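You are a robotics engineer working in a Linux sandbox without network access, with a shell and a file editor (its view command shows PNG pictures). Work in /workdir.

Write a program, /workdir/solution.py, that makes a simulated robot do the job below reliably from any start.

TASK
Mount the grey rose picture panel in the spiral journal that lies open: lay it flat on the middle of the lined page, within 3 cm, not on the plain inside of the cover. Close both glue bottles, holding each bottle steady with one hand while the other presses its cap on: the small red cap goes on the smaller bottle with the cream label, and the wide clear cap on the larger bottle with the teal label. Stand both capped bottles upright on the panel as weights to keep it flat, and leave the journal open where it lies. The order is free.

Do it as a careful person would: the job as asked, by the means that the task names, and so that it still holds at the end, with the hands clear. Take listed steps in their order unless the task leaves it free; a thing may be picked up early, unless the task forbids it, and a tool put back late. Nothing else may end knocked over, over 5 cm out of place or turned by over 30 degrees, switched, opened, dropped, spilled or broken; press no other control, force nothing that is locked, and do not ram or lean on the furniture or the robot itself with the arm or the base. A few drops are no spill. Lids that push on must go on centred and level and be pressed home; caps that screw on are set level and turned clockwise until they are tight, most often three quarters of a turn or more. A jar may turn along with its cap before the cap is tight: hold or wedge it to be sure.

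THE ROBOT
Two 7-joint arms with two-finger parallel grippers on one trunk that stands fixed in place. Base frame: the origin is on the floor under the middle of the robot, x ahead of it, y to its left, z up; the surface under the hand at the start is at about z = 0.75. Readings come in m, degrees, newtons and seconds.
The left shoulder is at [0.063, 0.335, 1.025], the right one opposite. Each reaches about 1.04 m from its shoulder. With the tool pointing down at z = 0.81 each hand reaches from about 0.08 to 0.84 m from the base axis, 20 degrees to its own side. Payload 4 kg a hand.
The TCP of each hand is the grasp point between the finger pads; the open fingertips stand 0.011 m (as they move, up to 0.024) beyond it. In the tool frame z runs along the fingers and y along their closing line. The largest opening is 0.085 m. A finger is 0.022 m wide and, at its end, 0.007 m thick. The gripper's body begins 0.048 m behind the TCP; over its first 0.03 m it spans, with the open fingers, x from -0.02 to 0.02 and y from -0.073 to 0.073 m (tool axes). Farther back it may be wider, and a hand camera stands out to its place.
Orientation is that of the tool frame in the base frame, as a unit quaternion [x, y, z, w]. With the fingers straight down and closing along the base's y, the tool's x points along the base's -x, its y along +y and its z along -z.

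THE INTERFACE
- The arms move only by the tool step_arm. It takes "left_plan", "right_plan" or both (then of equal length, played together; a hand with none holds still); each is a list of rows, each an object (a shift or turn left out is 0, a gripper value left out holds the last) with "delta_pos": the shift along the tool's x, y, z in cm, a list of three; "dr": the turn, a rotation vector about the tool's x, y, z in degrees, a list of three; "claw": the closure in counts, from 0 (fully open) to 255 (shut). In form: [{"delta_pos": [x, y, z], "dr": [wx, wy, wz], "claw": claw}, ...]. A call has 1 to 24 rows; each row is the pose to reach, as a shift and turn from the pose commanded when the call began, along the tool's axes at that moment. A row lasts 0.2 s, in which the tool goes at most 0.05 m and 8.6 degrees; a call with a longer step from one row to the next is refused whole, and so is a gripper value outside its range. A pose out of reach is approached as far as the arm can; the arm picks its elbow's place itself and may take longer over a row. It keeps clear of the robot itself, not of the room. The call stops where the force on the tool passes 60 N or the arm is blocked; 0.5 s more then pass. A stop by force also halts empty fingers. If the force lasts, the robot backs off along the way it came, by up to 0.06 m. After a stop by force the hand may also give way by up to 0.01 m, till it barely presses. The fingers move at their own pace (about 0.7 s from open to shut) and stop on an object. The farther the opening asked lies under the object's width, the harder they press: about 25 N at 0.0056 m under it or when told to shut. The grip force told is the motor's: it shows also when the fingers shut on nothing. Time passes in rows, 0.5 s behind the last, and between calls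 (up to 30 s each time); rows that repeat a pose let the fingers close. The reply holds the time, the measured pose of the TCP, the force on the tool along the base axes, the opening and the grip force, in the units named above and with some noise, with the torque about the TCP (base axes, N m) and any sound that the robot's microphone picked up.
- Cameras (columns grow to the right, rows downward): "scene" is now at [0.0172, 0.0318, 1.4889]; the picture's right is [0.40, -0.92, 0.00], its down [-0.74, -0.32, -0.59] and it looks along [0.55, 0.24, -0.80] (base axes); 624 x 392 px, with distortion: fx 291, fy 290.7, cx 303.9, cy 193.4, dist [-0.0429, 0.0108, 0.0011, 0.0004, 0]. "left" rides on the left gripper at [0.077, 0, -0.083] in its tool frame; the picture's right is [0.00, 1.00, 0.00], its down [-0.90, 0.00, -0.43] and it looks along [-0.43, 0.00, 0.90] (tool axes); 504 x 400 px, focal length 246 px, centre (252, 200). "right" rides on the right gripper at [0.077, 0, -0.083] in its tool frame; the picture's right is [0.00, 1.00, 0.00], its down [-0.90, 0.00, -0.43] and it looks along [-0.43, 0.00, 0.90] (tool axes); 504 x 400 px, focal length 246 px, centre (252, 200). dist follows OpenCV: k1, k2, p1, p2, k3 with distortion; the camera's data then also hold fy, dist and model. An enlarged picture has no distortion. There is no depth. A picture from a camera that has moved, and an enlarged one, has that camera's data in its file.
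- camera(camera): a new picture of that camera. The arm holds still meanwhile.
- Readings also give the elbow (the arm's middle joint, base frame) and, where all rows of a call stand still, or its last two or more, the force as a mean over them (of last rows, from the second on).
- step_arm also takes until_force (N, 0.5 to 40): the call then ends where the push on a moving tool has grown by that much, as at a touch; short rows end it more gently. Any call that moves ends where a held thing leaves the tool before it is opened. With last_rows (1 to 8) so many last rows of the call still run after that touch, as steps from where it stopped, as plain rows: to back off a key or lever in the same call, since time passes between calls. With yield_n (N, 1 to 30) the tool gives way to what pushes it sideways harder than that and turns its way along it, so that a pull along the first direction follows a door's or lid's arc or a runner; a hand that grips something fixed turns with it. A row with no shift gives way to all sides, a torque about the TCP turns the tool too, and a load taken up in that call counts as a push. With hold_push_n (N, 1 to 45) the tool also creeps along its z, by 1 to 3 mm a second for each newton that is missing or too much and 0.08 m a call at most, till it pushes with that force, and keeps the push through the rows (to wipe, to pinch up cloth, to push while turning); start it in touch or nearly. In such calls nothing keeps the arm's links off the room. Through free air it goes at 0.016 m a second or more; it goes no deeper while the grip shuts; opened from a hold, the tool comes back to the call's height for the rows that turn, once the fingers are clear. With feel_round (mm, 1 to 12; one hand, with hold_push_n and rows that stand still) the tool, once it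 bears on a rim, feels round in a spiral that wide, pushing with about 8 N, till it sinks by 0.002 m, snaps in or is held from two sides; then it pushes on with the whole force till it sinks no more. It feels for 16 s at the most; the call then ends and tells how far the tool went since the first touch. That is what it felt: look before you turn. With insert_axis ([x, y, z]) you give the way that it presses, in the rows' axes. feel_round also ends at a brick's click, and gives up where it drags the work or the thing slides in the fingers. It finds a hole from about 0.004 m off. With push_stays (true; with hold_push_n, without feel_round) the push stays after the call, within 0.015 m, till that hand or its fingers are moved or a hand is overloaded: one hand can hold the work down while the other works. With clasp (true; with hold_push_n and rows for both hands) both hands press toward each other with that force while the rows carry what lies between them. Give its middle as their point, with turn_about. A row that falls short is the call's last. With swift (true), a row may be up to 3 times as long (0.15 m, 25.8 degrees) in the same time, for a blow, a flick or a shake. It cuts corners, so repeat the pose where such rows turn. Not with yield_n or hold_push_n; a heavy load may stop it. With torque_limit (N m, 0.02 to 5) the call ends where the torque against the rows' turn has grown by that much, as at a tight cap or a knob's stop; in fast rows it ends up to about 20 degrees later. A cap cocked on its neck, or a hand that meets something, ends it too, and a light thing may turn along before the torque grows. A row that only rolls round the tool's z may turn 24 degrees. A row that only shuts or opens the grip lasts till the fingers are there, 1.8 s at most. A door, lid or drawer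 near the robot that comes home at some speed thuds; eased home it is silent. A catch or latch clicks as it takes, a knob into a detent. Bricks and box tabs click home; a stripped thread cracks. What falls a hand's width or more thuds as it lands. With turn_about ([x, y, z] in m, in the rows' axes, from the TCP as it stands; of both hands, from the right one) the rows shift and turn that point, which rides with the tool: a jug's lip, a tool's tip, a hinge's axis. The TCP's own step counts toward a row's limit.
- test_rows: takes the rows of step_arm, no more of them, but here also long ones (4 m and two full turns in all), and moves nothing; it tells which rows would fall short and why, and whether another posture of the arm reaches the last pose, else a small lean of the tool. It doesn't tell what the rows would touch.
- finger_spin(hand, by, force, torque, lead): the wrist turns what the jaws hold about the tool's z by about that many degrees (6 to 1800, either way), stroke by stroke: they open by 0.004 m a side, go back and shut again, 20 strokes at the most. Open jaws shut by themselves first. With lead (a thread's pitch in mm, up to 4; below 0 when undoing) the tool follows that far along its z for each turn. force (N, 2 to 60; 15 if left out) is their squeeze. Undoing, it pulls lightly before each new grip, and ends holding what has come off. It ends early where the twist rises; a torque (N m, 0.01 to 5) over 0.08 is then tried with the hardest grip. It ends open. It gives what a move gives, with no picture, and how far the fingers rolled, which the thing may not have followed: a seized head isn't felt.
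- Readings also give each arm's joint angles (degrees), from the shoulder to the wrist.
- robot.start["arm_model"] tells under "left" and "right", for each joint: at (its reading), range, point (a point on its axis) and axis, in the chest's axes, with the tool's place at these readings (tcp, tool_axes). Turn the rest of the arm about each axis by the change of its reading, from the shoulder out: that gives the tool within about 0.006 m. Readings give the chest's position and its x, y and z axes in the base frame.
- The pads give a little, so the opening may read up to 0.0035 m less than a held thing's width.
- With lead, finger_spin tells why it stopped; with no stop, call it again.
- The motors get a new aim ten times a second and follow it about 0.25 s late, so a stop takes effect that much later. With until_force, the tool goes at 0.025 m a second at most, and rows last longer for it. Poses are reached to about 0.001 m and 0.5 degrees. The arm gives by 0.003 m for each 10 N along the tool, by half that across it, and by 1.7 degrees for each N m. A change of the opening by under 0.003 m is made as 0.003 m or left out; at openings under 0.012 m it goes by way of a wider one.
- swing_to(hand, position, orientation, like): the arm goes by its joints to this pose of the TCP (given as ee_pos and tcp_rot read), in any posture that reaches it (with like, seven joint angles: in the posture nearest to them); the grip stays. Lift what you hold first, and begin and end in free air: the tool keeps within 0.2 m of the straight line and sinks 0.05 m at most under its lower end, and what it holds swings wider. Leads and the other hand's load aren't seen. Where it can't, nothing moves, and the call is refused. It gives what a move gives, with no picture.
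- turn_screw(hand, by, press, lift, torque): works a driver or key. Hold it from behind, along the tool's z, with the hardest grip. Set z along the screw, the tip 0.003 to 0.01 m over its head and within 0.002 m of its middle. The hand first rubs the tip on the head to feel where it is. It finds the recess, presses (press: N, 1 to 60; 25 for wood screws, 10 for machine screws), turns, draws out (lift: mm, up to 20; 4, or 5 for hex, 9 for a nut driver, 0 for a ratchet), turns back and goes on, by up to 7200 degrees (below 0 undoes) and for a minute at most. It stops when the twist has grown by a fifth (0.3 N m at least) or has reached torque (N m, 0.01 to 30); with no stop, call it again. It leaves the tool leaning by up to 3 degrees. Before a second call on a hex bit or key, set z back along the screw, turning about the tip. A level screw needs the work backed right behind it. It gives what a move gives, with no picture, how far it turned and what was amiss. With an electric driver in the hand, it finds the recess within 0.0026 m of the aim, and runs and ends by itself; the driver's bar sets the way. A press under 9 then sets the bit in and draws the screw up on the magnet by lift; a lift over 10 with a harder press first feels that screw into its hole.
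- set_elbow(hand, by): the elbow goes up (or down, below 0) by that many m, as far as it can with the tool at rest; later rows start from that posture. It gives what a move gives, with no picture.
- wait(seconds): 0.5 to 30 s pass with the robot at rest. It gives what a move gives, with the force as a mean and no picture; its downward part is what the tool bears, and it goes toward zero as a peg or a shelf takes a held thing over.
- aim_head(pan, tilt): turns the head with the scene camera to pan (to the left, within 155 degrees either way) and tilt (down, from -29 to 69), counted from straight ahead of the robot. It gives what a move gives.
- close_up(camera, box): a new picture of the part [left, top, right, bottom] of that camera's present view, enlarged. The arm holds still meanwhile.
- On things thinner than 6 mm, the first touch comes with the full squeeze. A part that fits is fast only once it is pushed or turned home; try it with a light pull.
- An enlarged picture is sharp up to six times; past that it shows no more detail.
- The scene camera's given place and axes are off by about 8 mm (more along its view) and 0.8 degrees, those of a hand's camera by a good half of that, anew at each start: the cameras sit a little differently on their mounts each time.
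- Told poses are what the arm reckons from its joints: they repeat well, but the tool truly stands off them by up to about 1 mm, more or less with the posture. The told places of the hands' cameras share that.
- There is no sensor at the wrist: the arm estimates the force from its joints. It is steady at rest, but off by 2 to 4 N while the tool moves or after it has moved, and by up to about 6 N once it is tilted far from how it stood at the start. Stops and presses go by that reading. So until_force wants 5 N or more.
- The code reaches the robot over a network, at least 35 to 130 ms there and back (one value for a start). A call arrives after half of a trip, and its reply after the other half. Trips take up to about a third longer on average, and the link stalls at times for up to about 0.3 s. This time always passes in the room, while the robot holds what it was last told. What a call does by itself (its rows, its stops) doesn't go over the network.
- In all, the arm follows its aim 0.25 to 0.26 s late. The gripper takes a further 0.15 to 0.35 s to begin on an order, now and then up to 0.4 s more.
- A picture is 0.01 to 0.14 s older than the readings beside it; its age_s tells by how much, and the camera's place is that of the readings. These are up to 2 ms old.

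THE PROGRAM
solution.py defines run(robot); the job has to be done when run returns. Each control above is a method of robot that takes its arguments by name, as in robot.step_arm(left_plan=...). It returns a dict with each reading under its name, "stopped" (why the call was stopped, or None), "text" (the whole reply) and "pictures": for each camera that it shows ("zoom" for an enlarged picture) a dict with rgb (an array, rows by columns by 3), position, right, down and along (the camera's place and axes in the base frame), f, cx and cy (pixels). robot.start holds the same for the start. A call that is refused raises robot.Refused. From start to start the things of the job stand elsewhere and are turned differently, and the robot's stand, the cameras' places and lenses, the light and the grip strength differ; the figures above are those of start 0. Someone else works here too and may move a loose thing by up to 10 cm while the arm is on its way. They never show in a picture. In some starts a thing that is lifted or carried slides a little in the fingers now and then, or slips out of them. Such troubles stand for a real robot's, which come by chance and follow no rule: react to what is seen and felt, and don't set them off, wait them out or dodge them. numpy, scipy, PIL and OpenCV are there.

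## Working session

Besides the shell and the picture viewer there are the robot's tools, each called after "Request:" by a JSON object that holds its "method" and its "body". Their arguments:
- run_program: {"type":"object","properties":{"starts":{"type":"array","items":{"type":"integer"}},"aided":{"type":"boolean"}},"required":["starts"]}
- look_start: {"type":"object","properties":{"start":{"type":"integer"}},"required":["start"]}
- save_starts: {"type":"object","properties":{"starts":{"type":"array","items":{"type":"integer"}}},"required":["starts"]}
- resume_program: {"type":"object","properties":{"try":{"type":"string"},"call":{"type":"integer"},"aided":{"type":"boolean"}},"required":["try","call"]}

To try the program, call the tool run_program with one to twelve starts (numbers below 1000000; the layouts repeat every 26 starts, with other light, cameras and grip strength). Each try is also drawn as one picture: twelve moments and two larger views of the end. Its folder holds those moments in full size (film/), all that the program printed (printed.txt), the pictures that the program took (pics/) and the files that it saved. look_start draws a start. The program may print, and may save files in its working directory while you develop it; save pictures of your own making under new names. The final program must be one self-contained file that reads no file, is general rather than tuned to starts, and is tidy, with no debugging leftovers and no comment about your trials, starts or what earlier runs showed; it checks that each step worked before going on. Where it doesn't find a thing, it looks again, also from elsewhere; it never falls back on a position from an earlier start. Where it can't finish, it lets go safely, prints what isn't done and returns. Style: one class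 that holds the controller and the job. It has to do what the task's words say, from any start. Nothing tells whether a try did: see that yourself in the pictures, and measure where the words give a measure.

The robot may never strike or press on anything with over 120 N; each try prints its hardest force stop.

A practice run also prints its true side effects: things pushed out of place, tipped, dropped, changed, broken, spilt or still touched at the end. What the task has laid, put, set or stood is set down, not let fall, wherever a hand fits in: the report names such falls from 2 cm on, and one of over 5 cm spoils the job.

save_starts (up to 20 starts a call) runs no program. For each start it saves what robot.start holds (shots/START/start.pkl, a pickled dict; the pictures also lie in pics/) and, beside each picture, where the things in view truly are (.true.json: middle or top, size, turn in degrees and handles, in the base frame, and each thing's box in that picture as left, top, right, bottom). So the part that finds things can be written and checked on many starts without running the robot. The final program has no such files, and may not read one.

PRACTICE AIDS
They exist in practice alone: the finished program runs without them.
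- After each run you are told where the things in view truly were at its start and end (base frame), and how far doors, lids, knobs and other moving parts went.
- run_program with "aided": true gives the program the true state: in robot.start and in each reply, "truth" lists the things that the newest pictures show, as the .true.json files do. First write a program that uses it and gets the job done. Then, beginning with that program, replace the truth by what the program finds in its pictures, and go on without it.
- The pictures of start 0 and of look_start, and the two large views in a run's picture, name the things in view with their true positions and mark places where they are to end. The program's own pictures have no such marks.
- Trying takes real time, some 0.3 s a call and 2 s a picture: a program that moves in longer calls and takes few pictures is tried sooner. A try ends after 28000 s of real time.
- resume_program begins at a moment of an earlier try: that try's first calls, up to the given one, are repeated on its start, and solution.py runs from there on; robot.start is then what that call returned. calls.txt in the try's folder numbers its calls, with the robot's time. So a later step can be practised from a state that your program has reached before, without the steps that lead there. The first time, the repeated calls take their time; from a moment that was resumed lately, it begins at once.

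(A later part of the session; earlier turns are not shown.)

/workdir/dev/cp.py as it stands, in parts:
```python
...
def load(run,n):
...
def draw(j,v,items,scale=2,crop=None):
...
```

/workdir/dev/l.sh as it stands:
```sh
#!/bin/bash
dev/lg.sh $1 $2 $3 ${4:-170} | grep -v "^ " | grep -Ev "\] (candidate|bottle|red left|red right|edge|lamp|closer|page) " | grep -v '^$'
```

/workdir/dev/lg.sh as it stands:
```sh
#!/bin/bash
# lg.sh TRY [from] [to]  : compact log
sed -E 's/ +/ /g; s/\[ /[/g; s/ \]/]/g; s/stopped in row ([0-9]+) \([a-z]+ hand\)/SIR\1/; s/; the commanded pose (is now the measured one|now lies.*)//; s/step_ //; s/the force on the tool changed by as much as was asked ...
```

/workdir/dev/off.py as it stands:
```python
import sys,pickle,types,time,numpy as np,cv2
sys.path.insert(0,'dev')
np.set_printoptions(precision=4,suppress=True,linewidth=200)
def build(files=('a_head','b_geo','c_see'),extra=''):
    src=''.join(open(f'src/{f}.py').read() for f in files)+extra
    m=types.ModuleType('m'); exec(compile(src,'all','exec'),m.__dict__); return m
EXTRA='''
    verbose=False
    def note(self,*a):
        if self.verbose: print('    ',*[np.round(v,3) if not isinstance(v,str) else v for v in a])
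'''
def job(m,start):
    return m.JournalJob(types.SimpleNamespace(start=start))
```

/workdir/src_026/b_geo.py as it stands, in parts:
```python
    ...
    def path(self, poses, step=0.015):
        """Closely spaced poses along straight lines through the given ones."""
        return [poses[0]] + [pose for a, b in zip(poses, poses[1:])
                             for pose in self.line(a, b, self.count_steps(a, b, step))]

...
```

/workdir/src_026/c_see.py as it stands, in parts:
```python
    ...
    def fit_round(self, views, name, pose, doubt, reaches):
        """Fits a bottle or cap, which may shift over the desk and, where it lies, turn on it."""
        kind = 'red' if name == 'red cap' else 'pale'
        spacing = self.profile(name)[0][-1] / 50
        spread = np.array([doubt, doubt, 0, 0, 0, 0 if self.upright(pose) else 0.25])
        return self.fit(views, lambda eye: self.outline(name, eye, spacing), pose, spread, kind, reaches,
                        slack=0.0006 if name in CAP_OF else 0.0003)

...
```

```bash
cd /workdir && cat src/c_see.py
```

```text
    # ------------------------------------------------------------------ pictures

    def view(self, hand, picture):
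        """A hand camera's picture with its true pose, and with the hand itself blanked out."""
        told = np.column_stack([picture['right'], picture['down'], picture['along']])
        turn = told @ CAMERA_AXES.T
        tool = (picture['position'] - turn @ CAMERA_AT, turn)
        eye, axes = self.chain(tool, self.mount.get(hand, (CAMERA_AT, CAMERA_AXES)))
        rgb = cv2.GaussianBlur(np.asarray(picture['rgb'], np.float32), (0, 0), 0.7)
        view = {'hand': hand, 'eye': eye, 'axes': axes, 'f': picture['f'], 'tool': tool, 'whole': rgb,
                'centre': np.array([picture['cx'], picture['cy']])}
        half = self.gap(hand) / 2
        tip = self.fingertip(2 * half) - 0.002
        hidden = np.zeros(rgb.shape[:2], np.uint8)
        parts = [list(product((0.0, 0.034), (-0.045, 0.045), (-0.037, -0.075)))]
        for side in (-1, 1):
            pad = (side * (half - 0.0005), side * (half + 0.012))
            parts.append(list(product((-0.012, 0.012), pad, (tip, tip - 0.04))))
            parts.append(list(product((-0.015, 0.015), pad, (tip - 0.032,)))
                         + list(product((-0.02, 0.02), (side * 0.012, side * 0.078), (-0.062,)))
                         + list(product((-0.015, 0.015), (side * (0.05 + 0.6 * half),), (tip - 0.048,))))
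        for part in parts:
            corners = self.project(view, tool[0] + np.array(part) @ turn.T)
            cv2.fillConvexPoly(hidden, cv2.convexHull(corners.astype(np.int32)), 1)
        view['rgb'] = np.where(hidden[..., None] > 0, np.float32(np.nan), rgb)
        return view

    def look(self, hand, at=None, size=None):
        """Takes a picture; with a point and a size, an enlarged one of that much around the point."""
        if at is None:
            return self.view(hand, self.call('camera', camera=hand)['pictures'][hand])
        f, centre, (height, width) = self.lens[hand]
        eye, axes = self.chain(self.pose(hand), self.mount[hand])
        middle = self.project({'eye': eye, 'axes': axes, 'f': f, 'centre': centre}, at)
        half = np.clip(size / 2 * f / np.linalg.norm(at - eye), 36, height / 2)
        half = half * np.array([width / height, 1])
        middle = np.clip(middle, half, [width, height] - half)
        box = [int(v) for v in (*(middle - half), *(middle + half))]
        return self.view(hand, self.call('close_up', camera=hand, box=box)['pictures']['zoom'])

    @staticmethod
    def project(view, points):
        seen = (np.asarray(points) - view['eye']) @ view['axes']
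        return view['centre'] + view['f'] * seen[..., :2] / np.maximum(seen[..., 2:], 1e-3)

    def probe(self, view, points):
        """The colours that a view shows at points in space; NaN where it shows nothing."""
        pixels = (self.project(view, points) - 0.5).astype(np.float32).reshape(-1, 2)
        padded = np.resize(np.clip(pixels, -9, 9999), (len(pixels) // 1024 + 1, 1024, 2))
        colours = cv2.remap(view['rgb'], padded, None, cv2.INTER_LINEAR,
                            borderMode=cv2.BORDER_CONSTANT, borderValue=(np.nan,) * 3)
        return colours.reshape(-1, 3)[:len(pixels)].reshape(np.shape(points))

    @staticmethod
    def grid(xs, ys, z):
        return np.stack(np.broadcast_arrays(xs[:, None], ys[None, :], z), -1)

    @staticmethod
    def mean(values, axis=None, least=1, empty=0.0):
        """Mean of the values that were seen, or `empty` where there are fewer than `least`."""
        count = np.isfinite(values).sum(axis)
        return np.where(count >= least, np.nansum(values, axis) / np.maximum(count, 1), empty)

    @staticmethod
    def tone(colours, kind):
        """One number for each colour, high for that kind of colour."""
        r, g, b = np.moveaxis(colours, -1, 0)
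        if kind == 'pale':
            return b
        if kind == 'light':
            return g
        if kind == 'red':
            return np.maximum(r - g - np.abs(g - b), 0)
        if kind == 'redness':
            return 255 * np.maximum(r - g - np.abs(g - b), 0) / (r + 20)
        if kind == 'teal':
            return (np.minimum(g, b) - r) / (g + 20)
        if kind == 'green':
            return (g - np.maximum(r, b)) / (g + 20)
        wood = (g > 0.48 * r) & (g < 0.82 * r) & (b < 0.72 * g) & (r > 25)
        return np.where(np.isnan(r), np.nan, wood)

    def contrast(self, view, inner, outer, kind):
        a, b = (self.tone(self.probe(view, points), kind) for points in (inner, outer))
        return (a - b) / (a + b + 20)

    # ------------------------------------------------------------------ shapes and their fit

    def outline(self, name, eye, spacing=0.0015):
        """Points and outward normals of a round thing's outline from an eye, in its own frame."""
        heights, radii = self.profile(name)
        facing = np.arctan2(eye[1], eye[0])
        points, tangents = [], []

        def ring(height, radius, angle):
            return np.stack(np.broadcast_arrays(radius * np.cos(angle), radius * np.sin(angle), height), -1)

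        for height, radius in zip(heights, radii):
            angles = facing + np.linspace(0, 2 * np.pi, 2 * int(np.pi * radius / spacing) + 4, endpoint=False)
            points.append(ring(height, radius, angles))
            tangents.append(ring(0.0, 1.0, angles + np.pi / 2))
        for h0, h1, r0, r1 in zip(heights, heights[1:], radii, radii[1:]):
            slope = (r1 - r0) / (h1 - h0)
            cosine = (r0 + slope * (eye[2] - h0)) / max(np.hypot(*eye[:2]), 1e-6)
            along = np.arange(h0 + spacing / 2, h1, spacing)
            for side in (-1, 1) if abs(cosine) < 1 else ():
                angle = facing + side * np.arccos(cosine)
                points.append(ring(along, r0 + slope * (along - h0), angle))
                tangents.append(ring(np.ones_like(along), slope, angle))
        points = np.vstack(points)
        rays = self.unit(points - eye)
        normals = self.unit(np.cross(np.vstack(tangents), rays))
        normals *= np.sign(np.sum(normals * (points - [0, 0, 1] * points), 1) + 1e-12)[:, None]
        depth = np.linspace(-1, 1, 161)[:, None] * heights[-1]
        beside = (points + 0.0003 * normals)[:, None] + depth * rays[:, None]
        covered = np.hypot(beside[..., 0], beside[..., 1]) < np.interp(beside[..., 2], heights, radii, 0, 0)
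        return points[~covered.any(1)], normals[~covered.any(1)]

    @staticmethod
    def frame_edges(half, sides=range(4), share=0.85):
        """Points and outward normals along sides (+x, +y, -x, -y) of a flat rectangle."""
        points, normals = [], []
        for side in sides:
            normal = np.roll([1.0, 0.0], side % 2) * (1 if side < 2 else -1)
            for t in np.linspace(-share, share, 20):
                points.append([*((normal + t * normal[::-1]) * half), 0.0])
                normals.append([*normal, 0.0])
        return np.array(points), np.array(normals)

    def fit(self, views, edges, pose, spread, kind, reaches, noise=1.0, slack=0.0003):
        """Moves a pose until the edges of its shape lie on edges in the pictures.

        edges(eye) gives points and normals in the shape's frame; the tone falls along the normals.
        spread is the doubt in the shift and the turn, noise that in the pictures and slack that in the shape.
        Returns the pose and the share of edges met.
        """
        spread = np.maximum(spread, 1e-7)

        def placed(x):
            return pose[0] + x[:3], Rotation.from_rotvec(x[3:]).as_matrix() @ pose[1]

        def misses(x):
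            origin, turn = placed(x)
            return np.concatenate([np.sum((self.project(view, origin + local @ turn.T) - found) * across, 1)
                                   for view, local, found, across in targets])

        x = np.zeros(6)
        for reach in reaches:
            origin, turn = placed(x)
            steps = np.linspace(-reach, reach, 25)
            targets, shown = [], 0
            for view in views:
                local, normals = edges(turn.T @ (view['eye'] - origin))
                lines = origin + (local[:, None] + steps[:, None] * normals[:, None]) @ turn.T
                tones = self.tone(self.probe(view, lines), kind)
                seen = np.isfinite(tones).all(1)
                if not seen.any():
                    continue
                local, lines, tones = local[seen], lines[seen], tones[seen]
                fall = np.maximum(-np.gradient(cv2.blur(tones, (3, 1)), axis=1), 0)
                peak = np.argmax(fall * (1 - 0.6 * (steps / reach) ** 2), 1)
                rows = np.arange(len(peak))
                weight = np.maximum(fall - 0.5 * fall[rows, peak, None], 0) + 1e-9
                weight *= np.abs(np.arange(25) - peak[:, None]) <= 5
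                pixels = self.project(view, lines)
                found = np.sum(weight[..., None] * pixels, 1) / weight.sum(1)[:, None]
                before, after = tones[rows, np.maximum(peak - 6, 0)], tones[rows, np.minimum(peak + 6, 24)]
                real = (before - after) / (before + after + 20) > 0.03
                span = pixels[:, -1] - pixels[:, 0]
                tolerance = noise * max(0.7, slack * view['f'] / np.linalg.norm(view['eye'] - origin))
                targets.append((view, local[real], found[real], self.unit(span)[real] / tolerance))
                shown += len(local)
            if sum(len(target[1]) for target in targets) < 12:
                return pose, 0.0
            x = least_squares(lambda v: np.r_[misses(v), v / spread], x, x_scale=spread, loss='soft_l1').x
        return placed(x), np.sum(np.abs(misses(x)) < 1.5) / shown

    def fit_round(self, views, name, pose, doubt, reaches):
        """Fits a bottle or cap, which may shift over the desk and, where it lies, turn on it."""
        kind = 'red' if name == 'red cap' else 'pale'
        spacing = self.profile(name)[0][-1] / 50
        spread = np.array([doubt, doubt, 0, 0, 0, 0 if self.upright(pose) else 0.25])
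        return self.fit(views, lambda eye: self.outline(name, eye, spacing), pose, spread, kind, reaches,
                        slack=0.0006 if name in CAP_OF else 0.0003)

    def calibrate(self, hand, picture):
        """Finds how a camera sits on its mount from the grey sides of the open finger pads."""
        view = self.view(hand, picture)
        view['rgb'] = view['whole']
        self.lens[hand] = (view['f'], view['centre'], view['rgb'].shape[:2])
        corners = np.array([[0.0444, -0.0268], [0.0443, 0.0079], [0.0496, 0.0079], [0.0497, -0.0268]])
        borders = [(0, 1, 0.06, 0.94, 16, (-1, 0)), (3, 2, 0.06, 0.7, 12, (1, 0)), (0, 3, 0.2, 0.8, 8, (0, -1))]
        points, normals, groups = [], [], []
        for side, (group, (a, b, first, last, count, normal)) in product((-1, 1), enumerate(borders)):
            for t in np.linspace(first, last, count):
                y, z = corners[a] + t * (corners[b] - corners[a])
                points.append([0.011, side * y, z] - CAMERA_AT)
                normals.append([0, side * normal[0], normal[1]])
                groups.append(group)
        points, normals, groups, turn = np.array(points), np.array(normals, float), np.array(groups), view['tool'][1]
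        shifts = np.array(list(product(np.arange(-0.018, 0.0181, 0.0012), repeat=3)))
        spots = view['eye'] + (shifts[:, None] + points[::2]) @ turn.T
        step = 0.0012 * normals[::2] @ turn.T
        contrast = np.clip(self.contrast(view, spots - step, spots + step, 'light'), -0.15, 0.25)
        best = shifts[np.argmax(sum(self.mean(contrast[:, groups[::2] == k], 1) for k in range(3)))]
        (origin, fitted), share = self.fit([view], lambda eye: (points, normals), (view['eye'] + turn @ best, turn),
                                           np.repeat([0.004, 0.004], 3), 'light', (0.002, 0.0012, 0.0012))
        if share > 0.6:
            self.mount[hand] = (CAMERA_AT + fitted.T @ (view['eye'] - origin), fitted.T @ turn @ CAMERA_AXES)
        return share > 0.6

    # ------------------------------------------------------------------ finding things

    def area(self, step, z, near=None, within=0.14):
        """A grid over the desk's part that the arms reach, or around a point."""
        low, high = (self.desk, (1.0, 0.56)) if near is None else (near[:2] - within, near[:2] + within)
        return self.grid(np.arange(low[0], high[0], step), np.arange(low[1], high[1], step), z)

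    @staticmethod
    def peaks(spots, scores, count, apart):
        """The best spots, each some way from the better ones."""
        scores, chosen = np.array(scores, float), []
        while len(chosen) < count and len(scores) and scores.max() > 0:
            chosen.append(int(np.argmax(scores)))
            scores[np.linalg.norm(spots - spots[chosen[-1]], axis=1) < apart] = 0
        return chosen

    def outline_score(self, views, name, feet, width):
        """How well a pale round thing that stood at each of the feet would stand out in the views."""
        scores = np.full((len(views), len(feet)), np.nan)
        cells = np.unique(np.floor(feet / 0.05), axis=0, return_inverse=True)[1].ravel()
        for (k, view), cell in product(enumerate(views), np.unique(cells)):
            here = feet[cells == cell]
            if np.isnan(self.probe(view, here + 0.01 * UP)).all():
                continue
            points, normals = self.outline(name, view['eye'] - here.mean(0), 0.005)
            spots = here[:, None] + points
            contrast = self.contrast(view, spots - width * normals, spots + width * normals, 'pale')
            scores[k, cells == cell] = self.mean(np.clip(contrast, -0.1, 0.25) * 4, 1, 0.6 * len(points), np.nan)
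        return np.nansum(scores, 0) / np.maximum(np.isfinite(scores).sum(0), min(len(views), 1.6))

    def tones(self, views, points, kind):
        """Each view's tone at points; brightness is counted in units of the red of that view's wood."""
        scales = [self.exposure(view) if kind in ('pale', 'red') else 1 for view in views]
        return np.array([self.tone(self.probe(view, points), kind) / scale for view, scale in zip(views, scales)])

    def shows(self, views, points, kind):
        """The mean tone at points over the views that show them."""
        return self.mean(self.tones(views, points, kind), 0, empty=np.nan)

    def exposure(self, view):
        if 'exposure' not in view:
            colours = view['rgb'][::4, ::4].reshape(-1, 3)
            wood = colours[self.tone(colours, 'wood') == 1]
            view['exposure'] = np.clip(np.median(wood[:, 0]), 55, 140) if len(wood) > 200 else 95.0
        return view['exposure']

    def candidates(self, views, name, feet, width):
        """The likeliest poses of a pale round thing that stands at one of the feet, each with its score."""
        scores = self.outline_score(views, name, feet, width) if len(feet) else []
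        axis = np.outer([0, 0.5, 1], self.profile(name)[0][-1] * UP)
        reaches = np.array([1.8, 1.1, 0.8]) * width
        for k in self.peaks(feet, scores, 5, 7 * width):
            pose = self.fit_round(views, name, (feet[k], np.eye(3)), 0.01, reaches[:2])[0]
            shares = [self.fit_round([view], name, pose, 0.005, reaches)[1] for view in views
                      if np.isfinite(self.probe(view, pose[0] + axis)).mean() > 0.5]
            self.note('candidate', name, pose[0], scores[k], shares)
            yield pose, scores[k] * self.mean(np.array(shares)) ** 2

    def find_bottle(self, views, name, near=None):
        """The pose of an upright bottle, told from other things by its outline, its solid body and its label."""
        top, radius = np.array([PROFILES[name][-1][0], PROFILES[name][1][1]]) / 1000
        feet = self.area(0.003, TABLE, near).reshape(-1, 3)
        feet = feet[self.off_journal(feet) > 0]
        for share in (0.55, 0.7):
            feet = feet[self.shows(views, feet + share * top * UP, 'pale') > 0.5]
        feet = feet[self.shows(views, feet + 0.75 * top * UP, 'wood') < 0.2]
        body = np.array([self.turned(UP, angle) @ [0.75 * radius, 0, 0.62 * top] for angle in range(0, 360, 30)])
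        best, best_score = None, 0.32 if near is None else 0.2
        for pose, score in self.candidates(views, name, feet, 0.003):
            label, shoulder = (self.teal_share(views, name, pose, band) for band in ((0.11, 0.35), (0.6, 0.78)))
            labelled = (label > 0.25) == (name == 'tacky bottle') and shoulder < 0.25
            solid = self.mean(self.tones(views, pose[0] + body, 'wood'), empty=1.0) < 0.12
            self.note('bottle', name, pose[0], score, labelled, solid)
            if labelled and solid and score > best_score:
                best, best_score = pose, score
        return best

    def find_on_journal(self, views, name):
        """The pose of a capped bottle that stands on the journal, where only its coloured part stands out."""
        kind, least, bottom, top, radius = MARK[name]
        feet = self.area(0.002, PAGE + 0.001, self.page[0] + PAGE_HALF[1] * self.page[1][:, 1], 0.18)
        feet = feet[self.off_journal(feet) < 0]
        inside = list(product((-0.7, 0, 0.7), np.linspace(bottom + 0.003, top - 0.003, 4)))
        outside = [*product((-1, 1), (bottom, top)), (0, bottom - 0.006), (0, top + 0.006)]
        scores = []
        for view in views:
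            facing = self.unit((view['eye'] - feet) * [1, 1, 0])
            across = np.cross(UP, facing)
            points = [radius * (side * across + np.sqrt(1 - side ** 2) * facing) + z * UP for side, z in inside]
            points += [(radius + 0.004) * side * across + radius * (not side) * facing + z * UP for side, z in outside]
            tones = self.tone(self.probe(view, feet + np.array(points)), kind)
            steep = self.unit(view['eye'] - feet)[:, 2] > np.cos(np.radians(14))
            coloured = np.where(np.isnan(tones) | steep, np.nan, tones > least)
            scores.append(coloured[:len(inside)].mean(0) - 0.5 * coloured[len(inside):].mean(0))
        scores = np.nansum(scores, 0) / np.maximum(np.isfinite(scores).sum(0), min(len(views), 1.4))
        self.note('on journal', name, scores.max())
        return (feet[scores >= scores.max() - 0.03].mean(0), np.eye(3)) if scores.max() > 0.22 else None

    def teal_share(self, views, name, pose, band):
        """How much of a bottle looks teal, where it faces the cameras, between two shares of its height."""
        heights, radii = self.profile(name)
        levels = np.linspace(*band, 8)[:, None] * PROFILES[name][-1][0] / 1000
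        radius, tones = np.interp(levels, heights, radii), []
        for view in views:
            toward = pose[1].T @ (view['eye'] - pose[0])
            angles = np.arctan2(toward[1], toward[0]) + np.radians(np.arange(-50, 51, 10))
            wall = np.stack(np.broadcast_arrays(radius * np.cos(angles), radius * np.sin(angles), levels), -1)
            tones.append(self.tone(self.probe(view, pose[0] + wall @ pose[1].T), 'teal'))
        return float(self.mean(np.where(np.isnan(tones), np.nan, np.array(tones) > 0.04)))

    def find_clear_cap(self, views, near=None):
        """The pose of the clear cap where it stands on its mouth."""
        feet = self.area(0.002, TABLE, near).reshape(-1, 3)
        pale = self.shows(views, feet + 0.016 * UP, 'pale')
        feet = feet[(pale > 0.45) & (pale < 1.7) & (np.linalg.norm(feet - SHOULDER['left'], axis=1) < 0.93)]
        around = [self.unit(np.array([x, y, 0.0])) for x, y in product((-1, 0, 1), repeat=2) if x or y]
        wood = self.shows(views, feet[:, None] + 0.034 * np.array(around), 'wood')
        found = self.candidates(views, 'clear cap', feet[self.mean(wood, 1) > 0.3], 0.002)
        pose, score = max(found, key=lambda pair: pair[1], default=(None, 0))
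        return pose if score > (0.54 if near is None else 0.4) else None

    def lying_red_cap(self, middle, way):
        """The pose of the red cap when it lies about a point with its tip that way."""
        way = self.unit(way * [1, 1, 0])
        return np.r_[(middle - 0.0126 * way)[:2], TABLE + 0.009], self.along(self.unit(way - 0.1 * UP))

    def red_blobs(self, view, near):
        """The middles and long axes of red patches on the desk that have a cap's size and show whole."""
        step = 0.001
        spots = self.area(step, TABLE + 0.008, near)
        redness = self.tone(self.probe(view, spots), 'redness')
        _, labels, stats, _ = cv2.connectedComponentsWithStats((redness > 92).astype(np.uint8))
        cut = cv2.dilate(np.isnan(redness).astype(np.uint8), np.ones((5, 5), np.uint8)) > 0
        for label in np.flatnonzero(np.abs(stats[:, cv2.CC_STAT_AREA] * step ** 2 - 4.7e-4) < 3.3e-4):
            blob = spots[labels == label]
            _, sizes, axes = np.linalg.svd(blob - blob.mean(0), full_matrices=False)
            if 0.004 < sizes[0] / np.sqrt(len(blob)) < 0.0125 and not cut[labels == label].any():
                yield blob.mean(0), axes[0]

    def red_fill(self, view, pose):
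        """How much more of the red cap's outline has red just inside it than just outside."""
        points, normals = self.outline('red cap', pose[1].T @ (view['eye'] - pose[0]))
        inner, outer = (self.tone(self.probe(view, pose[0] + (points + by * normals) @ pose[1].T), 'redness')
                        for by in (-0.0015, 0.003))
        return self.mean(np.where(np.isnan(inner + outer), np.nan, 1.0 * (inner > 75) - (outer > 92)), empty=np.nan)

    def find_red_cap(self, views, near=None):
        """The pose of the red cap's mouth, its z toward the tip, where it lies on its side or stands."""
        best, best_score = None, 0.35
        for view in views:
            alike = [other for other in views if other['hand'] == view['hand']]
            for middle, way in self.red_blobs(view, near):
                ray = view['eye'] - middle
                standing = (middle + 0.005 * ray / ray[2] - 0.013 * UP, np.eye(3))
                for guess in (self.lying_red_cap(middle, way), self.lying_red_cap(middle, -way), standing):
                    pose, share = self.fit_round(alike, 'red cap', guess, 0.01, (0.004, 0.002, 0.0015))
                    score = share * self.mean(np.array([self.red_fill(other, pose) for other in alike]))
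                    self.note('red', view['hand'], pose[0], pose[1][:, 2], share, score)
                    if score > best_score:
                        best, best_score = pose, score
        return best

    def closer_red_cap(self, pose):
        """Tells from an enlarged picture which end of the lying red cap is its mouth."""
        middle = pose[0] + 0.0126 * pose[1][:, 2]
        views = [self.look('left', middle, 0.1)]
        fits = [self.fit_round(views, 'red cap', self.lying_red_cap(middle, side * pose[1][:, 2]), 0.01,
                               (0.004, 0.002, 0.0015)) for side in (1, -1)]
        self.note('closer', fits[0][1], fits[1][1])
        closer, share = max(fits, key=lambda fit: fit[1])
        return closer if share > 0.5 else pose

    def find_panel(self, views, near=None, level=TABLE):
        """The panel's pose, x along its length: a white band round a darker field with a pink rose."""
        spots = self.area(0.003, level + 0.001, near)
        rose = cv2.blur(np.nan_to_num(self.shows(views, spots, 'red')), (7, 7))
        pale = cv2.blur(np.nan_to_num(self.shows(views, spots, 'pale')), (7, 7))
        centres = spots[(rose > 0.12) & (pale > 0.5) & ((self.off_journal(spots) < 0) == (level == PAGE))]
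        band, normals = self.frame_edges((0.054, 0.0435))
        band, normals = band[::2], normals[::2]
        best, best_score = None, 0.3
        for yaw in np.arange(0, 180, 4) if len(centres) else ():
            turn = self.turned(UP, yaw)
            white = centres[:, None] + band @ turn.T
            contrast = self.mean(np.array([self.contrast(view, white, white - 0.012 * normals @ turn.T, 'light')
                                           for view in views]), 0, empty=np.nan)
            sides = self.mean(np.clip(contrast, -0.1, 0.3).reshape(len(centres), 4, -1) / 0.3, 2, 3)
            scores = np.sort(sides, 1)[:, :3].mean(1)
            if scores.max() > best_score:
                best, best_score = (centres[np.argmax(scores)], turn), scores.max()
        if best is None:
            return None
        inner, inward = self.frame_edges((0.051, 0.0405))
        outer, outward = self.frame_edges((0.06, 0.051), (1, 3))
        edges = (np.vstack([inner, outer]), np.vstack([-inward, outward])) if level == TABLE else (inner, -inward)
        pose, share = self.fit(views, lambda eye: edges, best, np.array([0.01, 0.01, 0, 0, 0, 0.1]), 'light',
                               (0.005, 0.003), noise=2.0)
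        self.note('panel', best[0], best_score, share)
        return pose if share > 0.6 else None

    def find_page(self, views):
        """The lined page's pose: that half of the open journal's white oblong which shows ruling.

        Where glare hides the ruling it is the right half, since a front cover opens to the left.
        """
        step = 0.006
        spots = self.area(step, PAGE, np.array([0.5, 0.1]), 0.6)
        white = np.clip(np.nan_to_num(self.shows(views, spots, 'pale')), 0, 1.2).astype(np.float32)
        offsets = self.grid(*[np.arange(-35, 36) * step] * 2, 0.0)
        best, best_score = None, 0.5
        for yaw in range(0, 180, 3):
            turn = self.turned(UP, yaw)
            outside = np.max(np.abs(offsets @ turn)[..., :2] - [PAGE_HALF[0], 2 * PAGE_HALF[1]], -1)
            inner, rim = outside < 0, (outside >= 0) & (outside < 0.02)
            scores = cv2.filter2D(white, -1, inner / inner.sum() - rim / rim.sum(), borderType=cv2.BORDER_CONSTANT)
            if scores.max() > best_score:
                best, best_score = (spots[np.unravel_index(np.argmax(scores), scores.shape)], turn), scores.max()
        if best is None:
            return None
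        halves = [self.chain(best, ([0, -side * PAGE_HALF[1], 0], np.diag([side, side, 1]))) for side in (1, -1)]
        ruling = [max(self.ruling(view, half) for view in views) + 0.3 * half[1][1, 1] for half in halves]
        edges = self.frame_edges(PAGE_HALF, (0, 2, 3))
        pose, share = self.fit(views, lambda eye: edges, halves[np.argmax(ruling)],
                               np.array([0.02, 0.02, 0, 0, 0, 0.1]), 'pale', (0.016, 0.008, 0.004), noise=2.0)
        self.note('page', best_score, ruling, share)
        return pose if share > 0.5 else None

    def ruling(self, view, page):
        """How strongly a half of the journal shows fine lines that run toward the spiral."""
        local = self.grid(np.arange(-0.07, 0.07, 0.0004), np.arange(-0.045, 0.045, 0.002), 0.0)
        shade = self.mean(self.tone(self.probe(view, page[0] + local @ page[1].T), 'pale'), 1, empty=np.nan)
        shade = shade[np.isfinite(shade)].astype(np.float32)[None]
        return float(np.median(np.abs(shade - cv2.blur(shade, (25, 1))))) if shade.size > 200 else 0.0

    def find_edge(self, views, start, way, length):
        """How far from a point on the desk its edge lies that way: the first long, straight change of colour."""
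        across = np.arange(0, 0.5, 0.001)
        along = np.linspace(-length / 2, length / 2, 60)
        lines = start + across[:, None, None] * way + along[:, None] * np.cross(UP, way)
        change = []
        for view in views:
            colours = np.log(self.probe(view, lines) + 10)
            change.append(np.linalg.norm(colours[6:] - colours[:-6], axis=2))
        change = self.mean(np.array(change), 0, empty=np.nan)
        change = np.where(np.isfinite(change).sum(1) > 30, np.nanpercentile(
            np.where(np.isfinite(change).any(1)[:, None], change, 0), 35, axis=1), 0)
        first = np.flatnonzero(change > max(0.12, 3 * np.median(change[:100])))
        self.note('edge', np.median(change[:100]), change[first[0]:first[0] + 12].max() if len(first) else change.max())
        if not len(first):
            return None
        weight = change[first[0]:first[0] + 12]
        weight = np.maximum(weight - 0.6 * weight.max(), 0)
        return float(np.average(across[first[0] + 3:][:len(weight)], weights=weight))

    def find_lamp(self, views):
        """The middle of the desk lamp's round green foot."""
        step = 0.005
        spots = self.area(step, TABLE + 0.01, np.array([0.6, 0.0]), 0.6)
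        green = (np.nan_to_num(self.shows(views, spots, 'green')) > 0.03).astype(np.float32)
        disc = cv2.getStructuringElement(cv2.MORPH_ELLIPSE, (2 * round(0.085 / step) + 1,) * 2)
        scores = cv2.filter2D(green, -1, disc / disc.sum(), borderType=cv2.BORDER_CONSTANT)
        self.note('lamp', scores.max())
        return spots[np.unravel_index(np.argmax(scores), scores.shape)] if scores.max() > 0.3 else None

    def map_desk(self, views):
        """Notes for each cell of the desk how far it is from anything that is not bare wood."""
        spots = self.area(0.004, TABLE)
        wood = np.nan_to_num(self.shows(views, spots, 'wood')) > 0.3
        wood[0], wood[:, 0] = False, False
        wood = cv2.morphologyEx(wood.astype(np.uint8), cv2.MORPH_OPEN, np.ones((2, 2), np.uint8))
        self.bare = cv2.distanceTransform(wood, cv2.DIST_L2, 5) * 0.004
```

```bash
cd /workdir && cat dev/cp.py; dev/lg.sh 026_start52 430 432 200 | grep -v "^ "; ls runs/026_start52 | tr '\n' ' '; ls runs/026_start52/pics | tail -5
```

```text
import sys; sys.path.insert(0,'dev')
from off import *
import zlib,glob,vis
def load(run,n):
    m=build(('a_head','b_geo','c_see','d_job'))
    class J(m.JournalJob):
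        verbose=True
        def note(s,*a):
            if s.verbose: print('    ',*[np.round(v,3) if not isinstance(v,(str,type(None),bool,np.bool_)) else v for v in a])
        def checkpoint(s,*a): pass
    d=pickle.loads(zlib.decompress(open(glob.glob(f'runs/{run}/cp_{n:03d}*.pkl')[0],'rb').read()))
    j=J(types.SimpleNamespace(start=d['job']['state'])); j.__dict__.update(d['job'])
    V=[dict(v,rgb=v['rgb'].astype(np.float32)) for v in d['views'] or []]
    return m,j,V,d['truth']
def pic(j,run,name,hand): return j.view(hand,vis.load(f'runs/{run}/pics/{name}'))
def draw(j,v,items,scale=2,crop=None):
    im=np.nan_to_num(v.get('whole',v['rgb']),nan=0).clip(0,255).astype(np.uint8)[...,::-1]
    im=cv2.resize(im,None,fx=scale,fy=scale,interpolation=cv2.INTER_CUBIC); allp=[]
    for (name,pose,col) in items:
        p=name if not isinstance(name,str) else j.outline(name,pose[1].T@(v['eye']-pose[0]),0.001)[0]
        for u in j.project(v,pose[0]+p@pose[1].T)*scale: cv2.circle(im,(int(u[0]),int(u[1])),1,col,-1); allp.append(u)
    if crop:
        c=np.mean(allp,0).astype(int); x=int(np.clip(c[0]-crop//2,0,im.shape[1]-crop)); y=int(np.clip(c[1]-crop//2,0,im.shape[0]-crop)); im=im[y:y+crop,x:x+crop]
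    return im
[430 t613] == checkpoint again
[430 t613] again red cap [2.759 5.087 -0.] 0.432
[431 t613] red left [0.727 0.213 0.759] [0.286 -0.953 -0.1] 1.0 1.0
[431 t613] red left [0.734 0.188 0.759] [-0.244 0.965 -0.1] 0.571 0.293
[431 t613] red left [0.73 0.203 0.75] [-0. 0. 1.] 0.774 0.549
[432 t615] left [0.735 0.193 0.839] q [11 79 -12 3 12 104 63] F [0.3, -0.3, 0.2] gap 0.0261 left hand out of reach, approached as far as the arm can: row 4 (row 4: joint 4 at its end (1 is at the shou
[432 t615] File "solution.py", line 1373, in close_bottle
<run_path>.Trouble: the left hand fell short

[432 t615] == checkpoint trouble
calls.txt cp_014_survey.pkl cp_016_step.pkl cp_048_pushed.pkl cp_065_trouble.pkl cp_080_survey.pkl cp_082_step.pkl cp_150_trouble.pkl cp_163_survey.pkl cp_165_step.pkl cp_180_pushed.pkl cp_197_trouble.pkl cp_212_survey.pkl cp_214_step.pkl cp_245_pushed.pkl cp_281_survey.pkl cp_283_shifted.pkl cp_283_step.pkl cp_289_again.pkl cp_291_again.pkl cp_305_again.pkl cp_307_again.pkl cp_309_held.pkl cp_314_again.pkl cp_316_again.pkl cp_332_capped.pkl cp_358_survey.pkl cp_360_step.pkl cp_365_again.pkl cp_367_again.pkl cp_374_trouble.pkl cp_395_survey.pkl cp_397_shifted.pkl cp_397_step.pkl cp_405_again.pkl cp_407_again.pkl cp_421_again.pkl cp_423_again.pkl cp_425_held.pkl cp_430_again.pkl cp_432_trouble.pkl cp_434_trouble.pkl film film.png log.txt pics printed.txt solution.py 471_zoom.png
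478_zoom.json
478_zoom.png
479_left.json
479_left.png
```

```bash
cd /workdir && grep -n "Trouble:" runs/026_start58/log.txt | head; dev/l.sh 026_start58 290 400 190 | grep -Ev "left \[0.(38|379|381|48|481|479|6|599|601) 0.2|right \[0.(38|379|381|48|481|479|6|599|601) -0.2" | head -120
```

```text
383:<run_path>.Trouble: the red cap has shifted in the fingers
534:<run_path>.Trouble: the paper bottle slipped in the fingers
609:<run_path>.Trouble: the paper bottle is not where it was
681:<run_path>.Trouble: the paper bottle is not where it was
753:<run_path>.Trouble: the paper bottle is not where it was
825:<run_path>.Trouble: the paper bottle is not where it was
897:<run_path>.Trouble: the paper bottle is not where it was
[290 t453] == checkpoint again
[290 t453] again paper bottle [-0.428 -0.001 0.] 0.827
[291 t454] right [0.572 0.114 0.805] q [-7 76 -44 94 87 -26 -10] F [-0.1, 2.3, 0.2] gap 0.0619 
[292 t456] right [0.572 0.114 0.806] q [-7 76 -44 95 86 -26 -8] F [-0.1, 3.1, 0.2] gap 0.0333 
[292 t456] grip paper bottle 33.3 [-51.338 -0.894 22.096]
[292 t456] == checkpoint held
[293 t458] left [0.46 0.399 1.08] q [14 14 32 86 -7 82 18] F [0.0, 1.1, 1.0] gap 0.0269 
[294 t458] way left 3
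[295 t461] left [0.685 0.153 0.954] q [19 57 7 32 -2 94 76] F [-0.1, 0.3, -0.4] gap 0.0269 
[296 t462] left [0.686 0.152 0.882] q [20 58 8 43 -4 82 76] F [0.7, 2.3, -0.6] gap 0.0269 
[297 t462] == checkpoint again
[297 t462] again red cap [1.106 -1.656 -0.] 0.63
[298 t464] left [0.684 0.155 0.821] q [20 60 8 49 -4 74 76] F [0.7, 1.3, 2.7] gap 0.0269 
[299 t464] == checkpoint again
[299 t464] again red cap [0.129 -0.521 -0.] 0.657
[300 t466] left [0.683 0.157 0.78] q [20 63 7 50 -4 70 76] F [0.0, -0.5, -0.2] gap 0.0269 
[301 t467] left [0.683 0.157 0.78] q [20 63 7 50 -4 70 76] F [0.2, -0.6, -0.3] gap 0.0189 
[302 t468] left [0.682 0.156 0.775] q [20 64 7 51 -4 69 76] F [0.1, 0.2, 0.8] gap 0.0189 SIR4: touch
[303 t469] left [0.682 0.156 0.775] q [20 64 7 51 -4 69 76] F [0.5, 0.4, 0.8] gap 0.0123 
[303 t469] grip red cap 12.3 [-15.618 -0.612 17.31]
[304 t471] left [0.682 0.157 0.793] q [20 62 7 50 -3 71 76] F [0.0, 0.4, 0.2] gap 0.0123 H[-1 0 -3]/98 
[305 t471] way left 3
[306 t473] left [0.598 0.201 0.846] q [-20 56 -22 76 -28 64 115] F [-0.1, 4.0, -0.6] gap 0.0123 H[-1 -2 -2]/50 
[307 t476] left [0.516 0.146 0.898] q [-35 78 -39 85 -43 76 141] F [-2.6, 6.1, 1.2] gap 0.0123 H[-2 -3 0]/3 
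[308 t477] left [0.573 0.133 0.898] q [-30 81 -40 72 -43 80 134] F [-1.4, 5.3, -0.2] gap 0.0123 H[-1 -3 0]/3 
[309 t477] sight 0.775 0.834
[310 t479] left [0.574 0.135 0.879] q [-30 83 -39 71 -43 80 135] F [-1.3, 4.1, 0.2] gap 0.0123 H[-1 -3 0]/3 
[311 t481] left [0.574 0.136 0.859] q [-29 85 -38 69 -42 80 136] F [-1.8, 6.1, 3.6] gap 0.0123 H[-2 -3 0]/3 SIR8: touch
[311 t481] touch [1.065 -0.487 94.]
[312 t483] left [0.574 0.135 0.858] q [-29 86 -39 69 -42 81 135] F [-3.6, 6.2, 2.9] gap 0.0123 H[-2 -2 0]/3 heard: snap | SIR9: touch
[312 t483] press [1.242 -1.259 92.834] [-3.6 6.2 2.9]
[313 t484] left [0.574 0.135 0.857] q [-29 85 -38 69 -42 80 135] F [-3.5, 4.9, 1.1] gap 0.0248 
[314 t486] left [0.586 0.204 0.855] q [-33 87 -37 61 -39 89 132] F [-0.4, 6.5, 1.9] gap 0.0248 
[315 t486] way left 3
[316 t488] left [0.586 0.204 1.004] q [-35 71 -41 68 -44 90 123] F [-2.1, 7.0, 2.6] gap 0.0248 
[317 t492] left [0.459 0.4 1.079] q [-19 13 -12 85 3 82 7] F [1.1, 0.1, 0.5] gap 0.0248 
[318 t494] left [0.459 0.4 1.079] q [-19 14 -12 85 3 82 7] F [1.1, 0.2, 0.4] gap 0.0851 
[318 t494] == checkpoint capped
[319 t495] right [0.571 0.115 0.854] q [-8 70 -46 96 87 -24 -14] F [-0.6, 2.8, -2.5] gap 0.0333 H[0 -3 0]/0 
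[320 t495] way right 2
[321 t497] right [0.491 0.183 0.855] q [8 64 -38 109 43 -37 18] F [0.6, 1.8, 1.5] gap 0.0129 H[-2 -15 -48]/12 heard: pop | SIR8: the held thing left the tool
[321 t497] ^^^^^^^^^^^^^^
<run_path>.Trouble: the paper bottle slipped in the fingers
[321 t497] == checkpoint trouble
[322 t499] right [0.492 0.184 0.855] q [8 64 -38 108 43 -37 18] F [-0.2, 2.2, 0.6] gap 0.0129 H[-3 -15 -47]/12 SIR3: touch
[323 t500] right [0.491 0.183 0.854] q [8 64 -38 108 43 -37 18] F [0.0, 2.2, -0.5] gap 0.0255 
[324 t502] right [0.475 0.119 0.878] q [-1 60 -39 118 47 -39 17] F [-0.1, 3.3, -1.4] gap 0.0255 
[325 t502] way right 2
[326 t503] right [0.475 0.12 1.025] q [-12 45 -58 115 54 -20 -3] F [-0.2, 1.4, -0.8] gap 0.0255 
[327 t509] swing right [0.46 -0.4 1.08] q [-12 13 -3 85 1 82 10] F [0.7, 0.8, -1.8] gap 0.0255 
[328 t511] right [0.46 -0.4 1.08] q [-12 13 -3 85 1 82 10] F [0.8, 0.4, -1.8] gap 0.0851 
[329 t514] left [0.251 0.491 1.016] q [-63 12 22 118 -34 88 149] F [0.2, 2.1, -2.0] gap 0.0851 
[329 t514] right [0.364 0.037 1.018] q [-16 16 -52 124 -69 24 109] F [0.0, 0.8, -0.8] gap 0.0851 
[332 t514] way left 2
[333 t518] left [0.46 0.399 1.08] q [-4 13 8 85 -2 82 12] F [2.5, 1.1, 0.6] gap 0.0851 
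[334 t524] swing right [0.46 -0.4 1.08] q [-12 13 -2 85 0 81 10] F [-0.2, 1.1, -0.5] gap 0.0851 
[343 t529] == checkpoint survey
[343 t529] on journal tacky bottle 0.556
[343 t529] on journal paper bottle 0.0
[344 t533] left [0.46 0.4 1.079] q [-7 13 4 86 -1 81 11] F [-1.0, 0.5, 1.1] gap 0.0851 
[344 t533] right [0.46 -0.4 1.081] q [-14 13 -5 85 1 82 9] F [-0.3, 1.4, 0.0] gap 0.0851 
[344 t533] survey [0.41 0.302 0.766] tacky bottle [0.446 0.315 0.767] paper bottle [0.488 0.163 0.75] panel [0.412 0.309 0.767]
[344 t533] == checkpoint step
[345 t540] swing right [0.62 -0.101 1.03] q [-28 35 -45 120 43 -29 -4] F [0.4, 1.4, -2.2] gap 0.0851 
[346 t541] right [0.62 -0.101 1.03] q [-28 35 -45 120 43 -29 -4] F [0.3, 1.6, -2.3] gap 0.0623 
[347 t541] way right 3
[348 t544] right [0.44 0.078 0.964] q [7 39 -37 136 16 -53 20] F [0.0, 2.9, 0.9] gap 0.0623 
[349 t546] right [0.439 0.08 0.839] q [12 63 -28 135 21 -72 30] F [-0.7, 1.6, -0.1] gap 0.0623 
[350 t546] == checkpoint again
[350 t546] again paper bottle [1.509 -0.013 -0.] 0.598
[351 t548] right [0.468 0.128 0.819] q [16 66 -29 125 18 -66 28] F [0.8, 1.0, -0.5] gap 0.0623 
[352 t548] == checkpoint again
[352 t548] again paper bottle [1.456 3.62 0.] 0.352
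[353 t548] on journal paper bottle 0.0
[353 t548] ~~~~~~~~~~~~~~~~~~~~~~~~~~~~~~~~~~~~~~~~~~~~~~~~~~~~~~^^^^^^
<run_path>.Trouble: the paper bottle is not where it was
[353 t548] == checkpoint trouble
[354 t548] way right 2
[355 t551] right [0.468 0.127 1.024] q [8 32 -40 125 12 -36 15] F [-0.2, 1.5, -2.0] gap 0.0623 
[356 t557] swing right [0.46 -0.4 1.08] q [-12 13 -3 85 1 82 10] F [1.4, 1.8, -0.9] gap 0.0623 
[357 t559] right [0.46 -0.401 1.08] q [-12 13 -3 85 1 82 10] F [1.6, 2.0, -0.8] gap 0.0851 
[358 t562] left [0.251 0.491 1.017] q [-56 13 30 118 -35 89 151] F [-1.6, 1.0, -0.8] gap 0.0851 
[358 t562] right [0.362 0.038 1.017] q [-16 17 -52 124 -66 25 106] F [-0.5, 1.2, -0.7] gap 0.0851 
[361 t562] way left 2
[362 t567] left [0.459 0.4 1.078] q [3 13 17 86 -4 82 14] F [1.6, -0.4, -0.3] gap 0.0851 
[363 t572] swing right [0.46 -0.401 1.08] q [-12 13 -2 85 0 82 10] F [0.1, 2.9, -0.2] gap 0.0851 
[372 t579] == checkpoint survey
[372 t579] on journal tacky bottle 0.583
[372 t579] on journal paper bottle 0.0
[373 t584] left [0.459 0.4 1.08] q [-1 13 11 86 -3 82 13] F [1.4, -0.6, -0.1] gap 0.0851 
[373 t584] right [0.46 -0.399 1.081] q [-14 13 -5 85 1 82 8] F [0.0, 1.3, -0.8] gap 0.0851 
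[373 t584] survey [0.41 0.302 0.766] tacky bottle [0.445 0.315 0.767] paper bottle [0.488 0.162 0.75] panel [0.412 0.309 0.767]
[373 t584] == checkpoint step
[374 t590] swing right [0.62 -0.1 1.03] q [-28 35 -45 120 44 -29 -4] F [0.3, 1.6, -1.3] gap 0.0851 
[375 t592] right [0.62 -0.1 1.03] q [-28 35 -45 120 44 -29 -4] F [0.6, 1.4, -1.2] gap 0.0623 
[376 t592] way right 3
[377 t595] right [0.441 0.078 0.965] q [7 39 -37 136 16 -53 20] F [0.1, 1.0, -0.2] gap 0.0623 
[378 t596] right [0.439 0.078 0.84] q [12 63 -28 135 21 -72 30] F [1.2, 2.5, 0.7] gap 0.0623 
[379 t596] == checkpoint again
[379 t596] again paper bottle [0.724 0.505 -0.] 0.603
[380 t599] right [0.469 0.127 0.817] q [16 65 -28 125 19 -65 28] F [-0.3, 1.7, 0.7] gap 0.0623 
[381 t599] == checkpoint again
[381 t599] again paper bottle [1.728 4.467 0.] 0.331
[382 t599] on journal paper bottle 0.0
[382 t599] ~~~~~~~~~~~~~~~~~~~~~~~~~~~~~~~~~~~~~~~~~~~~~~~~~~~~~~^^^^^^
<run_path>.Trouble: the paper bottle is not where it was
[382 t599] == checkpoint trouble
[383 t599] way right 2
[384 t602] right [0.468 0.128 1.024] q [8 32 -40 124 13 -35 14] F [-0.1, 1.3, -1.2] gap 0.0623 
[385 t609] swing right [0.46 -0.401 1.08] q [-13 13 -3 85 1 82 9] F [0.5, 1.6, -0.7] gap 0.0623 
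[386 t610] right [0.46 -0.4 1.08] q [-13 13 -3 85 1 82 9] F [0.3, 1.5, -0.8] gap 0.0851 
[387 t614] left [0.251 0.491 1.016] q [-50 14 39 119 -36 90 154] F [-1.0, 0.7, 0.2] gap 0.0851 
[387 t614] right [0.362 0.038 1.017] q [-16 16 -51 124 -68 25 108] F [1.3, 0.5, -0.9] gap 0.0851 
[390 t614] way left 2
[391 t617] left [0.46 0.399 1.078] q [3 13 18 86 -4 82 14] F [0.9, 1.1, 0.9] gap 0.0851 
[392 t623] swing right [0.46 -0.401 1.08] q [-12 13 -2 85 0 82 10] F [0.1, 1.9, -0.2] gap 0.0851 
```

View /workdir/runs/026_start58/film.png

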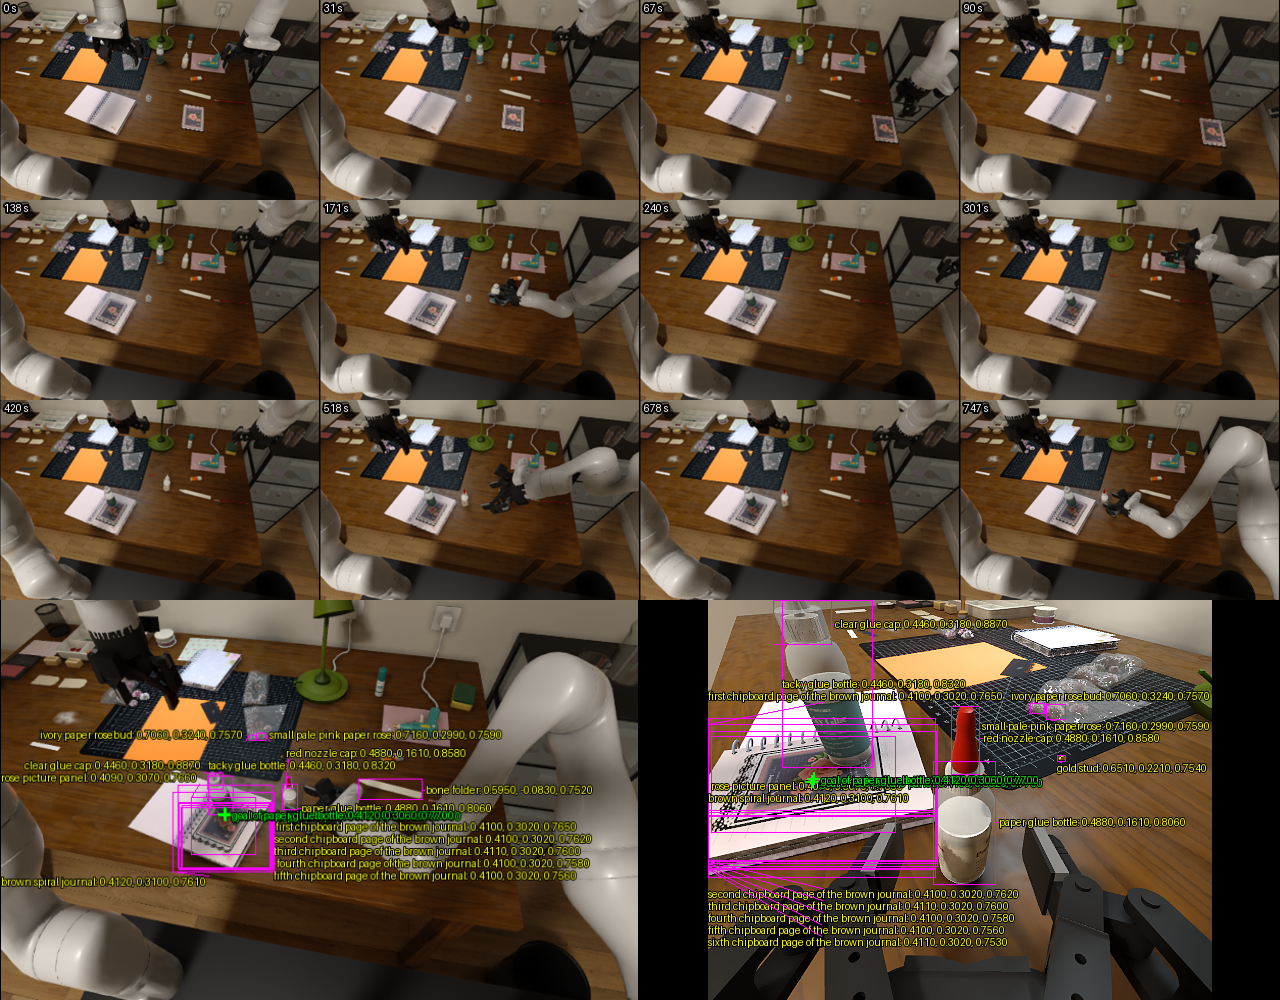

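```bash
cd /workdir && grep -n "again\|Trouble:" runs/026_start55/log.txt | grep -v checkpoint | cut -c1-120; cat > /tmp/a1.py <<'EOF'
import sys; sys.path.insert(0,'dev')
from cp import *
import cv2
ims=[]
for run,n in [('026_start58',350),('026_start58',352),('026_start58',381)]+[(a.split(':')[0],int(a.split(':')[1])) for a in sys.argv[1:]]:
    m,j,V,T=load(run,n)
    name='paper bottle'; was=j.things[name]
    pose,share=j.fit_round(V,name,was,0.005,(0.006,0.003,0.0015))
    t=np.array(T['paper glue bottle']['centre']); print(run,n,was[0],pose[0],share,t,j.capped)
    im=draw(j,V[0],[(name,pose,(0,255,0))],scale=1)
    ims.append(cv2.resize(im,(504,400)))
cv2.imwrite('v/a.png',np.hstack(ims))
EOF
python3 /tmp/a1.py
```

```text
65:[22 t38] again tacky bottle [-1.651  1.135 -0.   ] 0.793
68:[24 t40] again tacky bottle [-0.269 -1.473 -0.   ] 0.69
86:[38 t59] again paper bottle [-1.389  0.098 -0.   ] 0.931
89:[40 t60] again paper bottle [-0.218 -0.353  0.   ] 0.806
224:[129 t194] again tacky bottle [-1.832 -2.24  -0.   ] 0.911
227:[131 t195] again tacky bottle [-1.139 -0.343 -0.   ] 0.8
243:[143 t210] again tacky bottle [ 0.759  2.044 -0.   ] 0.76
246:[145 t211] again tacky bottle [-0.628 -0.572 -0.   ] 0.696
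256:[152 t219] again clear cap [-2.481 -0.071  0.   ] 0.991
259:[154 t220] again clear cap [ 0.242 -0.622  0.   ] 0.959
339:[201 t294] again red cap [-3.198 -2.153 -0.   ] 0.861
342:[203 t296] again red cap [ 1.483 -0.944 -0.   ] 0.896
355:[214 t310] again red cap [ 0.205  0.613 -0.   ] 0.814
367:[224 t328] again paper bottle [-2.618 -0.792 -0.   ] 0.789
370:[226 t329] again paper bottle [-0.452 -0.175 -0.   ] 0.714
386:[238 t344] again paper bottle [ 1.129  1.01  -0.   ] 0.903
389:[240 t346] again paper bottle [-0.6   -0.231  0.   ] 0.794
399:[247 t354] again red cap [ 2.227 -1.065 -0.   ] 0.692
402:[249 t356] again red cap [-0.458  0.454 -0.   ] 0.714
441:<run_path>.Trouble: the paper bottle slipped in the fingers
486:[299 t438] again paper bottle [-1.975  0.672 -0.   ] 0.592
489:[301 t440] again paper bottle [ 0.863  2.24  -0.   ] 0.414
502:  File "solution.py", line 1381, in press_again
512:    if self.look_again(hand, name) > 0.012:
514:  File "solution.py", line 970, in look_again
516:<run_path>.Trouble: the paper bottle is not where it was
558:[328 t483] again paper bottle [-1.906  0.189 -0.   ] 0.581
561:[330 t484] again paper bottle [ 1.097  2.976 -0.   ] 0.483
026_start58 350 [0.4878 0.1627 0.75  ] [0.4893 0.1627 0.75  ] 0.5977653631284916 [0.488 0.161 0.806] {'tacky bottle', 'paper bottle'}
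026_start58 352 [0.4893 0.1627 0.75  ] [0.4908 0.1663 0.75  ] 0.3515625 [0.488 0.161 0.806] {'tacky bottle', 'paper bottle'}
026_start58 381 [0.489  0.1628 0.75  ] [0.4907 0.1672 0.75  ] 0.3308270676691729 [0.488 0.161 0.806] {'tacky bottle', 'paper bottle'}
```

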